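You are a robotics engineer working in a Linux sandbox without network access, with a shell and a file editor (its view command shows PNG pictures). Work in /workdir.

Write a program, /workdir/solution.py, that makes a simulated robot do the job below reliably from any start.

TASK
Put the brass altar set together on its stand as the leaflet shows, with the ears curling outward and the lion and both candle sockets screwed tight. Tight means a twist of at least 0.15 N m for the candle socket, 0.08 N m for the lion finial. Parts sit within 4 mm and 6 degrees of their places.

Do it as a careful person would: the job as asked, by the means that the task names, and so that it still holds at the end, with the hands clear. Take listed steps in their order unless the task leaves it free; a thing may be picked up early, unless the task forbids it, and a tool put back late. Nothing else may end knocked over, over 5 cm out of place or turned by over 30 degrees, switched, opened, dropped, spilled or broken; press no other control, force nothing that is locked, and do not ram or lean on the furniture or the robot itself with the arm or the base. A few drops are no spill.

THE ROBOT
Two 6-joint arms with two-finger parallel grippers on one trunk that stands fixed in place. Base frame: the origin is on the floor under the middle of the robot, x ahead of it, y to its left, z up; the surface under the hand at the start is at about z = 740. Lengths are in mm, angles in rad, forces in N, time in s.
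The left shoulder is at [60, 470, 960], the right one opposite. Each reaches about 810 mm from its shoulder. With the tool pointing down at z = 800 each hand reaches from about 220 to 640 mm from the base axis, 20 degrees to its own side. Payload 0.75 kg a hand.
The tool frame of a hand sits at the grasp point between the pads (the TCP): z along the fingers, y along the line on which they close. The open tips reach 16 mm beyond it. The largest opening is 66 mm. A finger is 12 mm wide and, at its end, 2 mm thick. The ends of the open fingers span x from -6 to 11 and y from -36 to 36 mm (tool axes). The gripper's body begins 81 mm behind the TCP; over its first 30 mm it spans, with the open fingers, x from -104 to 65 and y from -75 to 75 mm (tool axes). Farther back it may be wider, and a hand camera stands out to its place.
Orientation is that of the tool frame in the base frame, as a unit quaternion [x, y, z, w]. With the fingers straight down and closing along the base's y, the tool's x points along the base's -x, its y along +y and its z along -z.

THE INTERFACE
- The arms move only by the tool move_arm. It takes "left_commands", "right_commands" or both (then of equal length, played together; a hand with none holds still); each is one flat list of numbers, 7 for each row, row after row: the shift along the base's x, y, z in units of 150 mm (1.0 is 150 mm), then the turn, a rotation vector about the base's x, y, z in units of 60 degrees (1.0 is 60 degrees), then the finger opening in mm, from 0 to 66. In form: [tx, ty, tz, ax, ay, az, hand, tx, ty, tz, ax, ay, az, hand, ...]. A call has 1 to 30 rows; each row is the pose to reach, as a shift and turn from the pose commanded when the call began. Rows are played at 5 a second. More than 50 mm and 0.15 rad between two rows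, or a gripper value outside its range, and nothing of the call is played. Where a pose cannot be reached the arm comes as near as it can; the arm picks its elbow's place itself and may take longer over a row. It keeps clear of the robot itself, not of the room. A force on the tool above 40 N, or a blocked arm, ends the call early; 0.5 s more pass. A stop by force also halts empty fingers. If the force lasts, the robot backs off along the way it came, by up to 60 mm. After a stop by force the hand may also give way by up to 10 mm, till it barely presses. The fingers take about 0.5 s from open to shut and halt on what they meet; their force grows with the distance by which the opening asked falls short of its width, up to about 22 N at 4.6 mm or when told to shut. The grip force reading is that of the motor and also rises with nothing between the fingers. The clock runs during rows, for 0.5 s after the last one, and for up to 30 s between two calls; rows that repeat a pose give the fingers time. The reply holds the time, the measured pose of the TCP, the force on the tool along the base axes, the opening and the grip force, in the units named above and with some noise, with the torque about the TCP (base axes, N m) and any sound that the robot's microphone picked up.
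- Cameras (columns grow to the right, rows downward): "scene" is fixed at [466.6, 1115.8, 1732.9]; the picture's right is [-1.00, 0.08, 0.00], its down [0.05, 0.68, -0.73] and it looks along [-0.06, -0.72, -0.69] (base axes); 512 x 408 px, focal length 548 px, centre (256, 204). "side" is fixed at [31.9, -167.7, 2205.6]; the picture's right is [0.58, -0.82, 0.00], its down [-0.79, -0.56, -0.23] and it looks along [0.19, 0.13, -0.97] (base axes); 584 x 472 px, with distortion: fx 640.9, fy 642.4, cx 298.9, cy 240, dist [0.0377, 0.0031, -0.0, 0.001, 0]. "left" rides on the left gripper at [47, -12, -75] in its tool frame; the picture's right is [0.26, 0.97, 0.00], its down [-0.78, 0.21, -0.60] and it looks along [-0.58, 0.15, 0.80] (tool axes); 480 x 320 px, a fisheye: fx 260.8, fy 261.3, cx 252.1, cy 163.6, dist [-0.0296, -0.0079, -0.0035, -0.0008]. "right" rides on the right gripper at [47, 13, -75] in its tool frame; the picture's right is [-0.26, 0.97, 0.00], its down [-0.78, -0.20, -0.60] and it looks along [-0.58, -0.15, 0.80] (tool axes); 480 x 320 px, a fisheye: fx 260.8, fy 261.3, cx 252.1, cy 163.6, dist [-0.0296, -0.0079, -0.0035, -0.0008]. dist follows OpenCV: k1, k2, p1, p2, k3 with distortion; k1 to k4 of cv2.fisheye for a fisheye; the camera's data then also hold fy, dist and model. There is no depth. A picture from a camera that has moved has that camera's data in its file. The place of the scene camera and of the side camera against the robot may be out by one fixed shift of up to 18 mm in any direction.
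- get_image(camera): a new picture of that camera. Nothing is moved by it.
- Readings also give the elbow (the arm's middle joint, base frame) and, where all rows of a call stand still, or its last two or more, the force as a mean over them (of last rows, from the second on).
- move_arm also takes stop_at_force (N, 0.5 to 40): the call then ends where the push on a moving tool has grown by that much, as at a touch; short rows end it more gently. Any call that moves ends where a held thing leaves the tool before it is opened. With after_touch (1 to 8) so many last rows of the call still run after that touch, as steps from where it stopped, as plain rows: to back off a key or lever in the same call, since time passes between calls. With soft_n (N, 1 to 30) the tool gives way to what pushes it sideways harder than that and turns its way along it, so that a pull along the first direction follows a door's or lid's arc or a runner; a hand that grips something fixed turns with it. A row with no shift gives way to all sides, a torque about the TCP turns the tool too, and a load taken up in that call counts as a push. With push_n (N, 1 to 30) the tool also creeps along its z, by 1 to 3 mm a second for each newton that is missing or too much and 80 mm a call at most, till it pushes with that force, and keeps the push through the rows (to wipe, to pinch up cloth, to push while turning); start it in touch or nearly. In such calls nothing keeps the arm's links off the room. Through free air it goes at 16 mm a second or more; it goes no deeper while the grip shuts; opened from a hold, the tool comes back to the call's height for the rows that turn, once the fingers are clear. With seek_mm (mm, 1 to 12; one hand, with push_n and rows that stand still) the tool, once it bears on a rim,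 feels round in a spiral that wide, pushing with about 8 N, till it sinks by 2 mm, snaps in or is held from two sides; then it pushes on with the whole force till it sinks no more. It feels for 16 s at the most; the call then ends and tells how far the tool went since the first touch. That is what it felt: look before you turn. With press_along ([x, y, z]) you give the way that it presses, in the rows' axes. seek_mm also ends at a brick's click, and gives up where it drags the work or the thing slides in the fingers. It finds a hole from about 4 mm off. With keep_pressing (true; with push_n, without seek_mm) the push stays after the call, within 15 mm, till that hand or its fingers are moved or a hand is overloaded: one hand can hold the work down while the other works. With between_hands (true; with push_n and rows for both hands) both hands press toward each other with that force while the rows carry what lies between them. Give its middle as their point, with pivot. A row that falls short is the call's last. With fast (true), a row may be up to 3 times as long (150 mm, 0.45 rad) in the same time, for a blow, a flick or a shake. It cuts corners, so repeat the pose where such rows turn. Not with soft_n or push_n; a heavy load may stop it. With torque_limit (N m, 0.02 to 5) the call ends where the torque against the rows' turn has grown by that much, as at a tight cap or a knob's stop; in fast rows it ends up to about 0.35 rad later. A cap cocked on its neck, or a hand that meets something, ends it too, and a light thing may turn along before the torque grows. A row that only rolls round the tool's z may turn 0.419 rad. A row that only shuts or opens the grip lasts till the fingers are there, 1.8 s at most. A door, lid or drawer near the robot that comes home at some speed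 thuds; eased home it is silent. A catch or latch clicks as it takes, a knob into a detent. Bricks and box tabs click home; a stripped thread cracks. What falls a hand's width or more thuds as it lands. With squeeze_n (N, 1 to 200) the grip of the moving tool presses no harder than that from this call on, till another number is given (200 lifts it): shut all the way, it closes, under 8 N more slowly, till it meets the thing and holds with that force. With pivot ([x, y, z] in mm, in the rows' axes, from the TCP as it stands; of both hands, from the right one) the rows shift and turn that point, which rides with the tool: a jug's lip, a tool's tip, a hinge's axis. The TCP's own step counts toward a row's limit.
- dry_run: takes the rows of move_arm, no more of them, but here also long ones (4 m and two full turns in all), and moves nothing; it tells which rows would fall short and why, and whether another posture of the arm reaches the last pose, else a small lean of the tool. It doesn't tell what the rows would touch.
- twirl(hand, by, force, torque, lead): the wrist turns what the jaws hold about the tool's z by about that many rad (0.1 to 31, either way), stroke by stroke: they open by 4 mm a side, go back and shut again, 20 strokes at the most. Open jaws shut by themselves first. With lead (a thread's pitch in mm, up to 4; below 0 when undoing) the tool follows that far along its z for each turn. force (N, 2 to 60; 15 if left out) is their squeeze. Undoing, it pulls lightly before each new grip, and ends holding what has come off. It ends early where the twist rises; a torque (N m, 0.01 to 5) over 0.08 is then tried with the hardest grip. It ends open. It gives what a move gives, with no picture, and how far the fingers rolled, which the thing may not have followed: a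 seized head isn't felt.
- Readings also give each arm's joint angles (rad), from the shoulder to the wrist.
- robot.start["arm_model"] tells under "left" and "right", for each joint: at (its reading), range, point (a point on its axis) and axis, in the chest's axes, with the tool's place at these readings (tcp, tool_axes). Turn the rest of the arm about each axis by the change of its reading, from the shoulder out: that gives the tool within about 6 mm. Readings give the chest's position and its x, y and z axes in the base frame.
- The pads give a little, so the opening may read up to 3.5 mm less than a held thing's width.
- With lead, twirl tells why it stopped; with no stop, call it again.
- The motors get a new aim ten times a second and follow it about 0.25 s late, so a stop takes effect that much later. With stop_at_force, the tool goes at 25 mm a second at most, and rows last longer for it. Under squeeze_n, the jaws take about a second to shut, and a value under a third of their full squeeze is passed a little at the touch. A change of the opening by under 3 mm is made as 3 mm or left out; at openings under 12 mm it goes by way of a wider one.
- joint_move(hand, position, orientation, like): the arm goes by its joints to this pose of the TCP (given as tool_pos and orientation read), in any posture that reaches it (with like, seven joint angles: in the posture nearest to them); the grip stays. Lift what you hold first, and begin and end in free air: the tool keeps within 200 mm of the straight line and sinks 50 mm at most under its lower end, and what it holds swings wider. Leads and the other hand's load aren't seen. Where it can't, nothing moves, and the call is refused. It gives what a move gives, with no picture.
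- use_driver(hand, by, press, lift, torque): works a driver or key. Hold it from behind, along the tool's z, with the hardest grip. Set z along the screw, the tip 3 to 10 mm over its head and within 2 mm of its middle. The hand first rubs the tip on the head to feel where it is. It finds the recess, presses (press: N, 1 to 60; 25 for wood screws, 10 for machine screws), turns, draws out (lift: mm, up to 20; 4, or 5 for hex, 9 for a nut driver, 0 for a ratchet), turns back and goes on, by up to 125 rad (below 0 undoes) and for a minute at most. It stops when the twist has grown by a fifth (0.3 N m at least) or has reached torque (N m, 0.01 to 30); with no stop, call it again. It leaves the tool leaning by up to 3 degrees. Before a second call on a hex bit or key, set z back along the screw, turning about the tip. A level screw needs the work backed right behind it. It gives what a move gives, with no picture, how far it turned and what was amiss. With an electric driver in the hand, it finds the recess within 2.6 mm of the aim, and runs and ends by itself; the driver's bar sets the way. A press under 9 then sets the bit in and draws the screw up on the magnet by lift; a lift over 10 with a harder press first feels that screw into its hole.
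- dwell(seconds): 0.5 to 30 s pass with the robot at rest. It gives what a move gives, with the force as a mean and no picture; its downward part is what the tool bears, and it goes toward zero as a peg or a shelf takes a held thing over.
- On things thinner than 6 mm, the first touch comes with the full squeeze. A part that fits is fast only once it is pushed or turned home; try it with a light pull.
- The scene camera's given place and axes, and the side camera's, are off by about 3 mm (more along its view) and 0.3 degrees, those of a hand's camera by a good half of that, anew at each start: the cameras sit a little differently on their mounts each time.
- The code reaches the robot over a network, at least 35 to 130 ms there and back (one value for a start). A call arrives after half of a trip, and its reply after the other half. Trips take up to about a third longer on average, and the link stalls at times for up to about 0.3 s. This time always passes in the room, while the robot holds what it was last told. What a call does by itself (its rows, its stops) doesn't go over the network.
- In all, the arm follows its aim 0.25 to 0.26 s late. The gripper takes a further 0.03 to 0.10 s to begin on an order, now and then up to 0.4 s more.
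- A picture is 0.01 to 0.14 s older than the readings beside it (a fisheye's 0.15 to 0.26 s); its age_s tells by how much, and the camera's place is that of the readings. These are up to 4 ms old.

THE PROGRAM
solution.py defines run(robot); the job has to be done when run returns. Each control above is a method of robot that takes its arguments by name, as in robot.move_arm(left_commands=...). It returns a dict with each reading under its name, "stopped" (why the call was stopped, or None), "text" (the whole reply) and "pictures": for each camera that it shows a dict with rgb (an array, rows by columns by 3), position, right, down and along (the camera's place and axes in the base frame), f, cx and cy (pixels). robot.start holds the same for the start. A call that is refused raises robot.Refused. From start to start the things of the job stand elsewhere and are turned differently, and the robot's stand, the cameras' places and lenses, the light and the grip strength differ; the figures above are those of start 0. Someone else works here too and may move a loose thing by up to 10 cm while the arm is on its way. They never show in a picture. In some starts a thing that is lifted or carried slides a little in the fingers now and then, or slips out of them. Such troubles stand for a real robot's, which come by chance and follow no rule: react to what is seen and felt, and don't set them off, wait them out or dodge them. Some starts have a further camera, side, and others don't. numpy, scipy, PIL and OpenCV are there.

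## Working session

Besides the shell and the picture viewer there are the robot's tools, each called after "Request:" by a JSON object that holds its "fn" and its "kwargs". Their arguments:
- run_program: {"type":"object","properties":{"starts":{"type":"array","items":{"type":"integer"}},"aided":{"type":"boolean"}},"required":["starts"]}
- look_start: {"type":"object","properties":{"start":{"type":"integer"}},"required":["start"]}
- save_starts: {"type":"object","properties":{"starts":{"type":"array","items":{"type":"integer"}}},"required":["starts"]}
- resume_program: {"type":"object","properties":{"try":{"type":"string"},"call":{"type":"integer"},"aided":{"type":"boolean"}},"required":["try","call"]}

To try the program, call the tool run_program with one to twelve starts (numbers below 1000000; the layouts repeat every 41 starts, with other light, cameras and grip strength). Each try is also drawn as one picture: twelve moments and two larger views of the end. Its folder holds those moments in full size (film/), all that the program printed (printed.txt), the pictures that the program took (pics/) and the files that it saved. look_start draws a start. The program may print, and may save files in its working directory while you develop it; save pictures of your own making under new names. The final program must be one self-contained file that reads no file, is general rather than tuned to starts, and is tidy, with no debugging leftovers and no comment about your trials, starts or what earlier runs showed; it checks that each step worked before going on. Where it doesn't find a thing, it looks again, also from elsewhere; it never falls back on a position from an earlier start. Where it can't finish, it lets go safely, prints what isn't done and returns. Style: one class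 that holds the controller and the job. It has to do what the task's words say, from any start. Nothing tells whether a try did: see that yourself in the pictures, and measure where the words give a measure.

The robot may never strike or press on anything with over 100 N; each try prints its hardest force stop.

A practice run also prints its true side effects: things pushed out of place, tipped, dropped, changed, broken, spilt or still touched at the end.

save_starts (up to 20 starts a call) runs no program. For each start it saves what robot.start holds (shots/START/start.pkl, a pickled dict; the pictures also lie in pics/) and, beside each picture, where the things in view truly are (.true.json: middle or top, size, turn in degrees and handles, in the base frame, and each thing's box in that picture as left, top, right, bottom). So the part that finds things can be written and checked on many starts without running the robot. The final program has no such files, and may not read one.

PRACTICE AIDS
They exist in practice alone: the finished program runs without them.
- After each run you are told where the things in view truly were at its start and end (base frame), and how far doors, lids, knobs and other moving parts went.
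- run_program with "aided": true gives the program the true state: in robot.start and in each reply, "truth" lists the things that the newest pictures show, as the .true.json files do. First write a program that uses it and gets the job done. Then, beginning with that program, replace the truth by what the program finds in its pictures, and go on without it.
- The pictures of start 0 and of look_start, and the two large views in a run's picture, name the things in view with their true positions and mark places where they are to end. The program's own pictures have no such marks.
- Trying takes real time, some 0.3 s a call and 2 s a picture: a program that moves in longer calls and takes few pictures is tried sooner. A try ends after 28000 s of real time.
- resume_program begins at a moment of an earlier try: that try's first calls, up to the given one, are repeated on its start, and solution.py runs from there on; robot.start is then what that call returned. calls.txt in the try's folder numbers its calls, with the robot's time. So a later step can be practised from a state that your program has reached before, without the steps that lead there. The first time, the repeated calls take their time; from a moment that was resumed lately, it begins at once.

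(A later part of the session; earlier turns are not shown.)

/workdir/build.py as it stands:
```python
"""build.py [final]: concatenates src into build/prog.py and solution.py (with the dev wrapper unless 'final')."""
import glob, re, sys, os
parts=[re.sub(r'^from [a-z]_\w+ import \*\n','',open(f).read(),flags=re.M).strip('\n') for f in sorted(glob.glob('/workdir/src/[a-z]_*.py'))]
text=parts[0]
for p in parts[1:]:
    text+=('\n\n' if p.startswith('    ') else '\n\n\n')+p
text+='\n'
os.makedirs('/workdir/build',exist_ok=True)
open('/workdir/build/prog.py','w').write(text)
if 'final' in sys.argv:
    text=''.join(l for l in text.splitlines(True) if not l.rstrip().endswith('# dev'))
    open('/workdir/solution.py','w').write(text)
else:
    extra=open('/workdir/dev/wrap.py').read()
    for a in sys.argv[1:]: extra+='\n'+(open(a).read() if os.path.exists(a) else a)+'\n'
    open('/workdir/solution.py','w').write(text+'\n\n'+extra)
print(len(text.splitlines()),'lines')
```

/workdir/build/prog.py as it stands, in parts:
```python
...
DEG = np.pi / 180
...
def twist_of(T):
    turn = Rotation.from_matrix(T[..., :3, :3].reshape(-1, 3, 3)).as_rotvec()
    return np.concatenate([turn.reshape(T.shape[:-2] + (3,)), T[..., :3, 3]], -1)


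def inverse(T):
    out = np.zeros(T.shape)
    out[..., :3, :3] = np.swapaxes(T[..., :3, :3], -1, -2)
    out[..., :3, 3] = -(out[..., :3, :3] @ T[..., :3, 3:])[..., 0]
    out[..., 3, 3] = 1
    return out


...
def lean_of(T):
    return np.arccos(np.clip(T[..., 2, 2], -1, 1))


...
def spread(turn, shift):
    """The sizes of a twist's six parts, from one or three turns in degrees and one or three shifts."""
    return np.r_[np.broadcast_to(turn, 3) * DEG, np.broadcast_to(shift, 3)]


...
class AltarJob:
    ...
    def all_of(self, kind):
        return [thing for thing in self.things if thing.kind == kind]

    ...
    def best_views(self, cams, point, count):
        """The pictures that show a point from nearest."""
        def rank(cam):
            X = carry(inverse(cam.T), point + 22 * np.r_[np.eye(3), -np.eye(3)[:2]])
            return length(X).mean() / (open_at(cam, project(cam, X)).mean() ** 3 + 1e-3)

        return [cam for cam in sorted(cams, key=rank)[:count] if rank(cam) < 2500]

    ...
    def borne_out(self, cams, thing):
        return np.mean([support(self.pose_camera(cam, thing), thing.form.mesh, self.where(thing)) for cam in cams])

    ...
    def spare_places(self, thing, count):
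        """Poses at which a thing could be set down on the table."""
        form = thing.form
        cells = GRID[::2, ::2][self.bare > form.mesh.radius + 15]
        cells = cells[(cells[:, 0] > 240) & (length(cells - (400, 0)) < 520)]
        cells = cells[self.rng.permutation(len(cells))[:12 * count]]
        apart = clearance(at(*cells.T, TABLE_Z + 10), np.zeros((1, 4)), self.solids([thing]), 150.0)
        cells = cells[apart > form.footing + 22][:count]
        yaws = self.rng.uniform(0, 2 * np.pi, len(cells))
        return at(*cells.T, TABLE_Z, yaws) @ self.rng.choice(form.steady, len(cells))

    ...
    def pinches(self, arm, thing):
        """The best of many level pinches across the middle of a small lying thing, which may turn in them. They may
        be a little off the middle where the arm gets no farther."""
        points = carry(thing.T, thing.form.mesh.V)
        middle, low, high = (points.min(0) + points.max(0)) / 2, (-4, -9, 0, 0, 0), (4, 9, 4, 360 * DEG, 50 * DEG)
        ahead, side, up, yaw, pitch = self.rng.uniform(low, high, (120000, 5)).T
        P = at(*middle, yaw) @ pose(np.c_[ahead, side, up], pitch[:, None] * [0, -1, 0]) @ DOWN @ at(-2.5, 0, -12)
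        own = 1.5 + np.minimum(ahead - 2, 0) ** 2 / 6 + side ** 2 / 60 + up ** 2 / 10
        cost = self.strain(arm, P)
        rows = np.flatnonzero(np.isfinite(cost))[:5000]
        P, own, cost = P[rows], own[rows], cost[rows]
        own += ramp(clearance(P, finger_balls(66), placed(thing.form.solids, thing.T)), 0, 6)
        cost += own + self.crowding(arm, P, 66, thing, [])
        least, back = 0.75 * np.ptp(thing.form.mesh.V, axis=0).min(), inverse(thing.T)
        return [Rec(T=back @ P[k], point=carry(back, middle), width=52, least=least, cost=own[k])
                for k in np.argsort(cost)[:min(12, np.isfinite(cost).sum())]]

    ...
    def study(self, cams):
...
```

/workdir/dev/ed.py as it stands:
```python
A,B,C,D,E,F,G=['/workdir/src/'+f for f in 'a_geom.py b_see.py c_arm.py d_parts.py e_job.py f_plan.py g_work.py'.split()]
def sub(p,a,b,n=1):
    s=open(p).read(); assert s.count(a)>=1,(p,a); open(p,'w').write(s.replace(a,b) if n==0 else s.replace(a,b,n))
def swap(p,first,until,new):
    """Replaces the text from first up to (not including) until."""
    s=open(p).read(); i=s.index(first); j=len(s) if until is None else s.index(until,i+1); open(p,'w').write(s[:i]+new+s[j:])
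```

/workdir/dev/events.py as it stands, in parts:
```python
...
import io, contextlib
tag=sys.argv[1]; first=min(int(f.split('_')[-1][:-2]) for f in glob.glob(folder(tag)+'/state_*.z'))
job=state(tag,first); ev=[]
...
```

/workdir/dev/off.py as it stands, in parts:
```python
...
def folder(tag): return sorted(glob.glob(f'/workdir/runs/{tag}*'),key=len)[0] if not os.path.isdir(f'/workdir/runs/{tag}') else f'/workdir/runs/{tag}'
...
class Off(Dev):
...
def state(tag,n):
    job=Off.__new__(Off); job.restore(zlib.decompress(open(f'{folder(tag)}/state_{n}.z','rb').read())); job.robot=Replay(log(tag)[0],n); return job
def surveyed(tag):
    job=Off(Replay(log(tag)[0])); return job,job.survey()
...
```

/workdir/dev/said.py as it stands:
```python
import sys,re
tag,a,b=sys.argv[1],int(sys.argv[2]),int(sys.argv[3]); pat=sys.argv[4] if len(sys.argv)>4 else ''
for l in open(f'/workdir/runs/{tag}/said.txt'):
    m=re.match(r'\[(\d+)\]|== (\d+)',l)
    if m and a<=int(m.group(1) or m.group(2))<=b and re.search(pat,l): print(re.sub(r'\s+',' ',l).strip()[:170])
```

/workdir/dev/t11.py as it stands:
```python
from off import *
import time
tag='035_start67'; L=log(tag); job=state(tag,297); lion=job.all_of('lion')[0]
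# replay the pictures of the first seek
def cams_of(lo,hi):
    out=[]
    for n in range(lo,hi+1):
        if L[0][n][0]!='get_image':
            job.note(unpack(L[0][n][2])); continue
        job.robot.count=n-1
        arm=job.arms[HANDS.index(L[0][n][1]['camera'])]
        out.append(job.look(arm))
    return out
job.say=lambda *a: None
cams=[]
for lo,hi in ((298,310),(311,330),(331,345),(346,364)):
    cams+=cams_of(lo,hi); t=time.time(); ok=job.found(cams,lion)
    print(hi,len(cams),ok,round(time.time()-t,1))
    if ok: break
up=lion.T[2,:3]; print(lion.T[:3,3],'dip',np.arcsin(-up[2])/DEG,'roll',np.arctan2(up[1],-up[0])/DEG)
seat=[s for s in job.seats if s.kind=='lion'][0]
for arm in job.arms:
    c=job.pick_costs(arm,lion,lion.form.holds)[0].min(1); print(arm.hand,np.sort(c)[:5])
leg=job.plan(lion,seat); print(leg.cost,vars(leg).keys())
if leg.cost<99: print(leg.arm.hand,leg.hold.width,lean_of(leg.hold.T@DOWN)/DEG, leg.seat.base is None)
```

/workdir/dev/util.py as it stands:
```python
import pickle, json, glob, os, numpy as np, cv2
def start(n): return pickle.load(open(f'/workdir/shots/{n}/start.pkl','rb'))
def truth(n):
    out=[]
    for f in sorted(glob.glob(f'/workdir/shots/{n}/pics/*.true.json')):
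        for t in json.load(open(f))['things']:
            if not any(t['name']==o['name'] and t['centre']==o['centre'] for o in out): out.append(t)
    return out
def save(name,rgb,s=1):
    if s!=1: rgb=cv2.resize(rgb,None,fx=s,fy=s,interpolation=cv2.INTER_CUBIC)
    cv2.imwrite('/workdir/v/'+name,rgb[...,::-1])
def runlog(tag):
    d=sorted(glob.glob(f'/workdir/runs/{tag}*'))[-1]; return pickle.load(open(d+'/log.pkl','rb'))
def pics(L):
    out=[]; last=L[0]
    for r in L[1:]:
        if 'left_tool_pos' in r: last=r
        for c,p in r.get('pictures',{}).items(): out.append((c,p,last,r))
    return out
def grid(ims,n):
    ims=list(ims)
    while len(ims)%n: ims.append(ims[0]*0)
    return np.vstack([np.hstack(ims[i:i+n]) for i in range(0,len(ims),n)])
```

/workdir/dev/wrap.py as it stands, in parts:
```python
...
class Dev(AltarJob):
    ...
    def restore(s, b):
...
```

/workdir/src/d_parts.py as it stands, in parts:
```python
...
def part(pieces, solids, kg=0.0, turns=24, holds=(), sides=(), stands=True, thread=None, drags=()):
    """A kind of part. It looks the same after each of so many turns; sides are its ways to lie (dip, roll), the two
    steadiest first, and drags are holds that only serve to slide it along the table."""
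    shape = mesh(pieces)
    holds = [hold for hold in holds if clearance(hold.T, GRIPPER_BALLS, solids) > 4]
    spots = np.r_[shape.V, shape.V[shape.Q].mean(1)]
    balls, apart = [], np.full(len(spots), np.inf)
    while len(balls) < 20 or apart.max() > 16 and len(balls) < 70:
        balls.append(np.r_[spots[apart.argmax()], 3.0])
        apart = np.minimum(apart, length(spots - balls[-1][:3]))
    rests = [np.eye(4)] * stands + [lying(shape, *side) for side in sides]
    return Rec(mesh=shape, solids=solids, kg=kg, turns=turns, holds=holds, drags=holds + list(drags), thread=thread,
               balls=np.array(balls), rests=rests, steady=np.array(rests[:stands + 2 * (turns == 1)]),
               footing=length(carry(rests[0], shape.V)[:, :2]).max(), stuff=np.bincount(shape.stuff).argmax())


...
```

```bash
cd /workdir/dev; export OMP_NUM_THREADS=1; grep -n "steady" ../src/*.py; python - <<'E'
from ed import *
sub(D,"steady=np.array(rests[:stands + 2 * (turns == 1)]),","steady=stands + 2 * (turns == 1),")
sub(F,'''        """Poses at which a thing could be set down on the table."""
        form = thing.form
''','''        """Poses at which a thing could be set down on the table: steadily or, if it can't roll, as it lies."""
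        form = thing.form
        rests = [rest for k, rest in enumerate(form.rests)
                 if k < form.steady or form.turns == 1 and not thing.holder and rest[2, :3] @ thing.T[2, :3] > 0.9]
''')
sub(F,"self.rng.choice(form.steady, len(cells))","self.rng.choice(rests, len(cells))")
sub(F,"least, back = 0.75 * np.ptp","least, back = 0.55 * np.ptp")
E
cd ..; python build.py "WALL=20000"; cd dev; python t11.py
```

```text
../src/d_parts.py:42:               balls=np.array(balls), rests=rests, steady=np.array(rests[:stands + 2 * (turns == 1)]),
../src/f_plan.py:119:        return at(*cells.T, TABLE_Z, yaws) @ self.rng.choice(form.steady, len(cells))
2260 lines
310 5 True 2.2
[580.76 139.01 753.71] dip -5.93712702481037 roll 1.1627954913392997
left [inf inf inf inf inf]
right [inf inf inf inf inf]
8.14954757472405 dict_keys(['cost', 'arm', 'hold', 'seat'])
left 52 112.53314126504678 True
```

```bash
cd /workdir/dev; export OMP_NUM_THREADS=1; cat > t13.py <<'E'
from off import *
import time
for tag in sys.argv[1:]:
    try:
        job,cams=surveyed(tag); job.say=lambda *a:None; t=time.process_time(); job.study(cams); t=time.process_time()-t
        n=sorted(int(f.split('_')[-1][:-2]) for f in glob.glob(folder(tag)+'/state_*.z'))[1]
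        old=Off.__new__(Off); old.restore(zlib.decompress(open(f'{folder(tag)}/state_{n}.z','rb').read()))
        a,b=job.all_of('lion')[0],old.all_of('lion')[0]; up=a.T[2,:3]
        print(tag,round(t),'lost',[t.kind for t in job.things if t.lost],[t.kind for t in old.things if t.lost],'dip/roll',round(np.arcsin(-up[2])/DEG),round(np.arctan2(up[1],-up[0])/DEG),'diff',(twist_of(inverse(a.T)@b.T)/spread(1,1)).round(1),flush=True)
    except Exception as e: print(tag,'ERR',repr(e)[:80],flush=True)
E
ls ../runs/*/log.pkl | cut -d/ -f3 | tr '\n' ' '
cp -r ../build /tmp/build_t13
nohup python t13.py $(ls ../runs/03[0135]*/log.pkl | cut -d/ -f3) > /tmp/t13.txt 2>&1 &
sleep 5; cd ..; python build.py "RESUME=('035_start67',297)" "WALL=600"
```

```text
005_start0 006_start0 007_start0 008_start0 009_start12 009_start3 009_start5 009_start8 011_start1 011_start17 011_start2 011_start6 012_start12 012_start19 013_start12 013_start19 013_start2 014_start12 014_start19 014_start3 015_start19 016_start19 017_start19 018_start19 019_start19 020_start19 021_start0 021_start3 021_start6 021_start7 022_start7 023_start10 023_start11 023_start13 023_start14 023_start15 023_start16 023_start18 023_start20 023_start21 023_start5 023_start8 023_start9 024_start1 026_start20 026_start8 027_start37 028_start37 029_start0 029_start2 030_start42 031_start124 031_start165 031_start206 031_start83 033_start116 033_start132 033_start50 033_start71 033_start81 033_start83 033_start91 033_start97 034_start132 035_start63 035_start64 035_start65 035_start66 035_start67 035_start68 035_start69 035_start70 035_start72 035_start73 035_start74 035_start76 2260 lines
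```

Request:
{"fn": "resume_program", "kwargs": {"try": "035_start67", "call": 297, "aided": true}}

```text
start 67: the program ran to its end; ended at 1029 s after 171 calls; force stops 0; side effects: none; picture: runs/036_start67/film.png
truly, at the start (base frame, mm): altar stand middle [409.0, 154.0, 755.0], turned 93.0 degrees; candlestick foot middle [258.0, 41.0, 822.0], turned 27.0 degrees; brass baluster middle [434.0, 558.0, 763.0], turned 93.0 degrees; wax catcher middle [560.0, 257.0, 753.0], turned 177.0 degrees; brass sleeve middle [380.0, 551.0, 760.0], turned 179.0 degrees; altar candle middle [281.0, -180.0, 781.0], turned -98.0 degrees; candlestick foot middle [538.0, -120.0, 822.0], turned 15.0 degrees; brass baluster middle [452.0, -414.0, 763.0], turned -110.0 degrees; wax catcher middle [542.0, -284.0, 753.0], turned -168.0 degrees; brass sleeve middle [437.0, -98.0, 760.0], turned 96.0 degrees; altar candle middle [259.0, -339.0, 781.0], turned -98.0 degrees; brass incense burner middle [256.0, 446.0, 791.0], turned 58.0 degrees; burner ear middle [273.0, -239.0, 787.0], turned -98.0 degrees; burner ear middle [265.0, -294.0, 787.0], turned -98.0 degrees; burner lid middle [408.0, -210.0, 761.0], turned -80.0 degrees; candle socket middle [229.0, 281.0, 756.0], turned 153.0 degrees
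truly, at the end (base frame, mm): altar stand middle [410.0, 154.0, 755.0], turned 93.0 degrees; candlestick foot middle [401.0, 291.0, 846.0], turned 27.0 degrees; brass baluster middle [434.0, 558.0, 763.0], turned 93.0 degrees; wax catcher middle [560.0, 257.0, 753.0], turned 177.0 degrees; brass sleeve middle [380.0, 551.0, 760.0], turned 179.0 degrees; altar candle middle [281.0, -180.0, 781.0], turned -98.0 degrees; candlestick foot middle [538.0, -120.0, 822.0], turned 15.0 degrees; brass baluster middle [452.0, -414.0, 763.0], turned -110.0 degrees; wax catcher middle [542.0, -284.0, 753.0], turned -168.0 degrees; brass sleeve middle [437.0, -98.0, 760.0], turned 96.0 degrees; altar candle middle [259.0, -338.0, 781.0], turned -98.0 degrees; brass incense burner middle [409.0, 154.0, 815.0], turned -88.0 degrees; burner ear middle [407.0, 225.0, 865.0], turned 92.0 degrees; burner ear middle [412.0, 82.0, 865.0], turned -88.0 degrees; burner lid middle [409.0, 153.0, 881.0], turned -91.0 degrees; candle socket middle [229.0, 281.0, 756.0], turned 153.0 degrees
The lion went down 6.00 turns and took 0.37 N m.
 line 2378, in run
    job.work()
    ~~~~~~~~^^
  File "solution.py", line 2250, in work
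    self.attempt(self.step)
    ~~~~~~~~~~~~^^^^^^^^^^^
  File "solution.py", line 2232, in attempt
    action()
    ~~~~~~^^
  File "solution.py", line 2206, in step
    self.mark(kind)  # dev
    ~~~~~~~~~^^^^^^
  File "solution.py", line 2320, in mark
    if time.time() - BEGUN > WALL and tag != 'end': raise TimeoutError
                                                    ^^^^^^^^^^^^^^^^^^
TimeoutError

wall 636 in calls 610
```

```bash
cd /workdir/dev; python said.py 036_start67 297 480 | grep -v "turned\|stroke\|gap " | head -60; cat /tmp/t13.txt
```

```text
== 297 t=604 cpu=1 lion
[304] found lion [580.52 139.03 753.66] lean 84
== 304 t=624 cpu=4 lion
[304] leg lion left cost 8.29 pitch 112.0 width 52 relay
[306] near lion 0.68 0.8 moved [-0.82 -0.33 -0.45 -0.29 -0.1 0.52]
[308] at 0.56 0.65 off [ 0.81 0.19 -0.67 0.05 -1.28 0.6 ]
[320] hover [-0.35 -0.01 2.93] lean 83.1
[322] lowered off [ 0.08 0.16 -0.04] lean 82.9 press 0.0 F [-6.52 1.11 9.47] proof -0.1
[325] left off [ 1.15 0.43 -0.31 0.51 -1.27 2.4 ] proof 0.06
[325] lost lion [427.71 470.28 753.48]
== 325 t=666 cpu=9 lion
[332] found lion [438.54 466.21 753.47] lean 85
== 332 t=686 cpu=11 lion
[332] leg lion left cost 6.57 pitch 45.0 width 26
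[334] near lion 0.46 0.69 moved [-0.5 -0.54 -1.86 -0.02 0.07 0.02]
[336] at 0.51 0.75 off [-0.77 0.8 -0.49 0.35 -1.6 -1.87]
[348] view 0.47 0.08 240.0 cos -0.2 changed [-0.26 0.4 0.09]
[350] hover [0.52 0.26 2.33] lean 0.6
[352] lowered off [ 1.06 -0.26 5.37] lean 1.3 press 0.0 F [-1.24 1.2 5.01] proof 0.41
[356] left off [ 0.48 0.09 0.35 -0.19 -0.1 5.5 ] proof 0.62
== 356 t=738 cpu=17 lion
[356] screw left pitch 0.0 span 325
[359] near lion 0.3 0.67 moved [-0.01 0.14 0.17 0.28 0.25 -0.1 ]
[361] at 0.32 0.58 off [-0.06 0.29 0.09 0.51 0.51 -0.01]
[428] stopped: stopped in row 9 (left hand): the torque grew by the amount asked; the commanded pose is n
[444] tight total 2213 off [-0.05 -0.15 0.24] yaw -84 left 0.4
== 444 t=977 cpu=21 foot
[444] leg foot left cost 0.01 pitch 0.0 width 6
[447] near foot 0.65 0.67 moved [-0.01 0. 0. -0.06 0.38 -0. ]
[449] at 0.6 0.65 off [ 0.11 -0.14 0.34 0.3 -0.55 -0.69]
[458] view 0.46 0.42 344.0 cos 0.4 changed [ 0.42 -1.2 -1.16]
[460] hover [-0.95 0.84 1.74] lean 0.2
[462] hover [-0.15 0.65 2.75] lean 0.4
[464] lowered off [-0.83 -0.55 2.54] lean 0.2 press 0.0 F [-1.61 0.29 12.26] proof 0.5
[468] left off [-0.04 -0.19 -0.17 -0.63 -0.72 0.37] proof 0.59
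== 468 t=1029 cpu=27 foot
== 468 t=1029 cpu=27 end
030_start42 24 lost [] [] dip/roll 8 89 diff [-0.8  0.   0.7  0.3 -0.1 -0.1]
031_start124 25 lost [] [] dip/roll 8 89 diff [-0.1  0.1  0.1  0.7 -0.2 -0.4]
031_start165 25 lost [] [] dip/roll 7 91 diff [-0.3  0.1 -0.5  0.7 -0.1 -0.2]
031_start206 25 lost [] [] dip/roll 7 90 diff [ 0.3  0.2 -0.9 -0.8 -0.   0.3]
031_start83 26 lost [] [] dip/roll 7 90 diff [-0.4 -0.5  0.1 -0.2 -0.1 -0.5]
033_start116 28 lost [] [] dip/roll 7 93 diff [-0.   0.  -1.2  0.1 -0.1 -0.5]
033_start132 24 lost [] [] dip/roll 8 89 diff [-0.3 -0.1  1.4 -0.1 -0.1 -0.4]
033_start50 24 lost [] [] dip/roll 7 90 diff [ 0.1 -0.1  0.2 -0.3  0.2  1.1]
033_start71 24 lost [] ['lion'] dip/roll 8 87 diff [   6.1 -158.4   22.7  106.4  -30.7 -249.8]
033_start81 24 lost [] [] dip/roll 8 91 diff [ 0.6  0.4 -0.3  0.4  0.2  0.1]
033_start83 27 lost [] [] dip/roll 7 91 diff [ 0.2 -0.3 -1.1 -0.5 -0.1 -0.4]
033_start91 26 lost [] [] dip/roll 8 89 diff [ 0.   0.4 -0.   0.9 -0.2 -0.4]
033_start97 27 lost [] [] dip/roll 8 89 diff [-0.3  0.1  0.8 -0.8 -0.1  0.5]
035_start63 28 lost [] [] dip/roll 9 89 diff [  -2.7  -60.7    7.8 -177.3   57.6  372.7]
035_start64 26 lost [] [] dip/roll 7 87 diff [ 0.3 -0.  -1.5 -0.7 -0.2 -0. ]
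035_start65 28 lost [] [] dip/roll 8 92 diff [ 0.1  0.  -1.1  0.2  0.   0.3]
035_start66 26 lost [] [] dip/roll 11 92 diff [-0.6 -0.6 -1.7 -0.2 -0.1  0.5]
035_start67 25 lost [] [] dip/roll 7 82 diff [ 0.1 -0.3  0.8  0.8 -0.1 -1.2]
035_start68 25 lost [] [] dip/roll 7 87 diff [ 0.   0.  -0.2  0.5  0.3 -0. ]
035_start69 23 lost [] [] dip/roll 8 91 diff [-0.1 -0.3 -0.3  0.7 -0.3 -1.1]
035_start70 25 lost [] [] dip/roll 8 87 diff [ 0.2 -0.1  2.2  0.2  0.  -0.6]
035_start72 23 lost [] [] dip/roll 8 91 diff [-0.2 -0.3 -1.5  0.1  0.1  0.2]
035_start73 25 lost [] [] dip/roll 7 90 diff [ 0.6 -0.4  0.1 -0.1  0.1  0.2]
035_start74 24 lost [] [] dip/roll 7 90 diff [ 0.1  0.4 -0.2  0.5  0.5  0.4]
035_start76 24 lost [] [] dip/roll 8 88 diff [ 0.   0.2  1.9 -0.1  0.  -0. ]
```

```bash
cd /workdir/dev; export OMP_NUM_THREADS=1; cat > t14.py <<'E'
from off import *
for tag in sys.argv[1:]:
    job,cams=surveyed(tag); job.say=lambda *a:None; job.study(cams)
    n=sorted(int(f.split('_')[-1][:-2]) for f in glob.glob(folder(tag)+'/state_*.z'))[1]
    old=state(tag,n)
    for a,b in zip(job.things,old.things): print(a.kind,a.T[:3,3],round(lean_of(a.T)/DEG),round(job.borne_out(job.best_views(cams,a.T[:3,3],3),a),2),'|',b.T[:3,3],round(lean_of(b.T)/DEG),b.lost)
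E
python t14.py 035_start63; grep -n "lost\|found\|SETBACK\|leg lion" ../runs/035_start63/said.txt | head; grep -n "lost\|found\|SETBACK\|leg lion" ../runs/033_start71/said.txt | head
```

```text
stand [460.19  67.01 739.87] 0 0.87 | [460.84  67.33 739.8 ] 0 False
rack [ 340.65 -345.58  740.02] 0 1.03 | [ 341.78 -345.17  740.02] 0 False
burner [427.25 379.25 740.  ] 0 0.65 | [427.6  379.55 740.08] 0 False
ear [ 345.78 -313.63  744.97] 1 0.77 | [ 346.83 -313.19  744.98] 1 False
ear [ 337.16 -368.82  744.99] 1 0.87 | [ 338.29 -368.38  745.  ] 1 False
lid [ 528.75 -221.97  739.96] 0 0.9 | [ 529.85 -221.43  740.04] 0 False
lion [627.94  24.95 755.78] 99 0.46 | [547.33 433.86 755.51] 95 False
foot [658.08 300.35 740.08] 0 0.71 | [658.22 300.92 740.08] 0 False
foot [ 588.65 -331.05  740.09] 0 0.63 | [ 589.86 -330.35  740.13] 0 False
baluster [576.69 180.09 740.02] 0 1.17 | [577.21 180.55 740.01] 0 False
baluster [ 603.24 -118.04  740.04] 0 1.12 | [ 603.98 -117.41  740.04] 0 False
catcher [ 528.93 -444.77  740.05] 0 0.93 | [ 530.28 -444.12  740.01] 0 False
catcher [325.18 222.94 740.04] 0 1.01 | [325.66 223.04 740.04] 0 False
sleeve [330.05 110.54 739.99] 0 0.89 | [330.66 110.58 739.98] 0 False
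sleeve [387.42 467.2  740.03] 0 0.86 | [387.83 467.32 739.92] 0 False
socket [341.34 -34.02 740.01] 0 0.83 | [342.11 -33.87 740.01] 0 False
socket [281.57  68.28 739.97] 0 0.71 | [282.22  68.32 739.97] 0 False
candle [ 352.74 -266.57  744.93] 0 1.11 | [ 353.93 -266.39  744.95] 1 False
candle [ 328.87 -424.94  744.95] 0 0.92 | [ 330.12 -424.58  744.92] 0 False
2:[38] leg lion left cost 5.87 pitch 50.0 width 27.6 relay
63:[187] leg lion left cost 1.54 pitch 60.0 width 27.6 
2:[38] leg lion left cost 7.23 pitch 123.0 width 52 relay
10:[60] lost lion [339.79  28.4  754.02]
12:[68] found lion [341.07  27.92 755.48] lean 98
84:[224] leg lion left cost 1.6 pitch 60.0 width 27.6 
90:[234] leg lion left cost 4.5 pitch 60.0 width 27.6 relay
95:[248] leg lion left cost 1.59 pitch 60.0 width 27.6 
```

```bash
cd /workdir; python build.py "WALL=20000"; rm -rf old/src037; cp -r src old/src037; df -h /workdir | tail -1
```

```text
2260 lines
/dev/vda        252G  6.7G   75G   9% /
```

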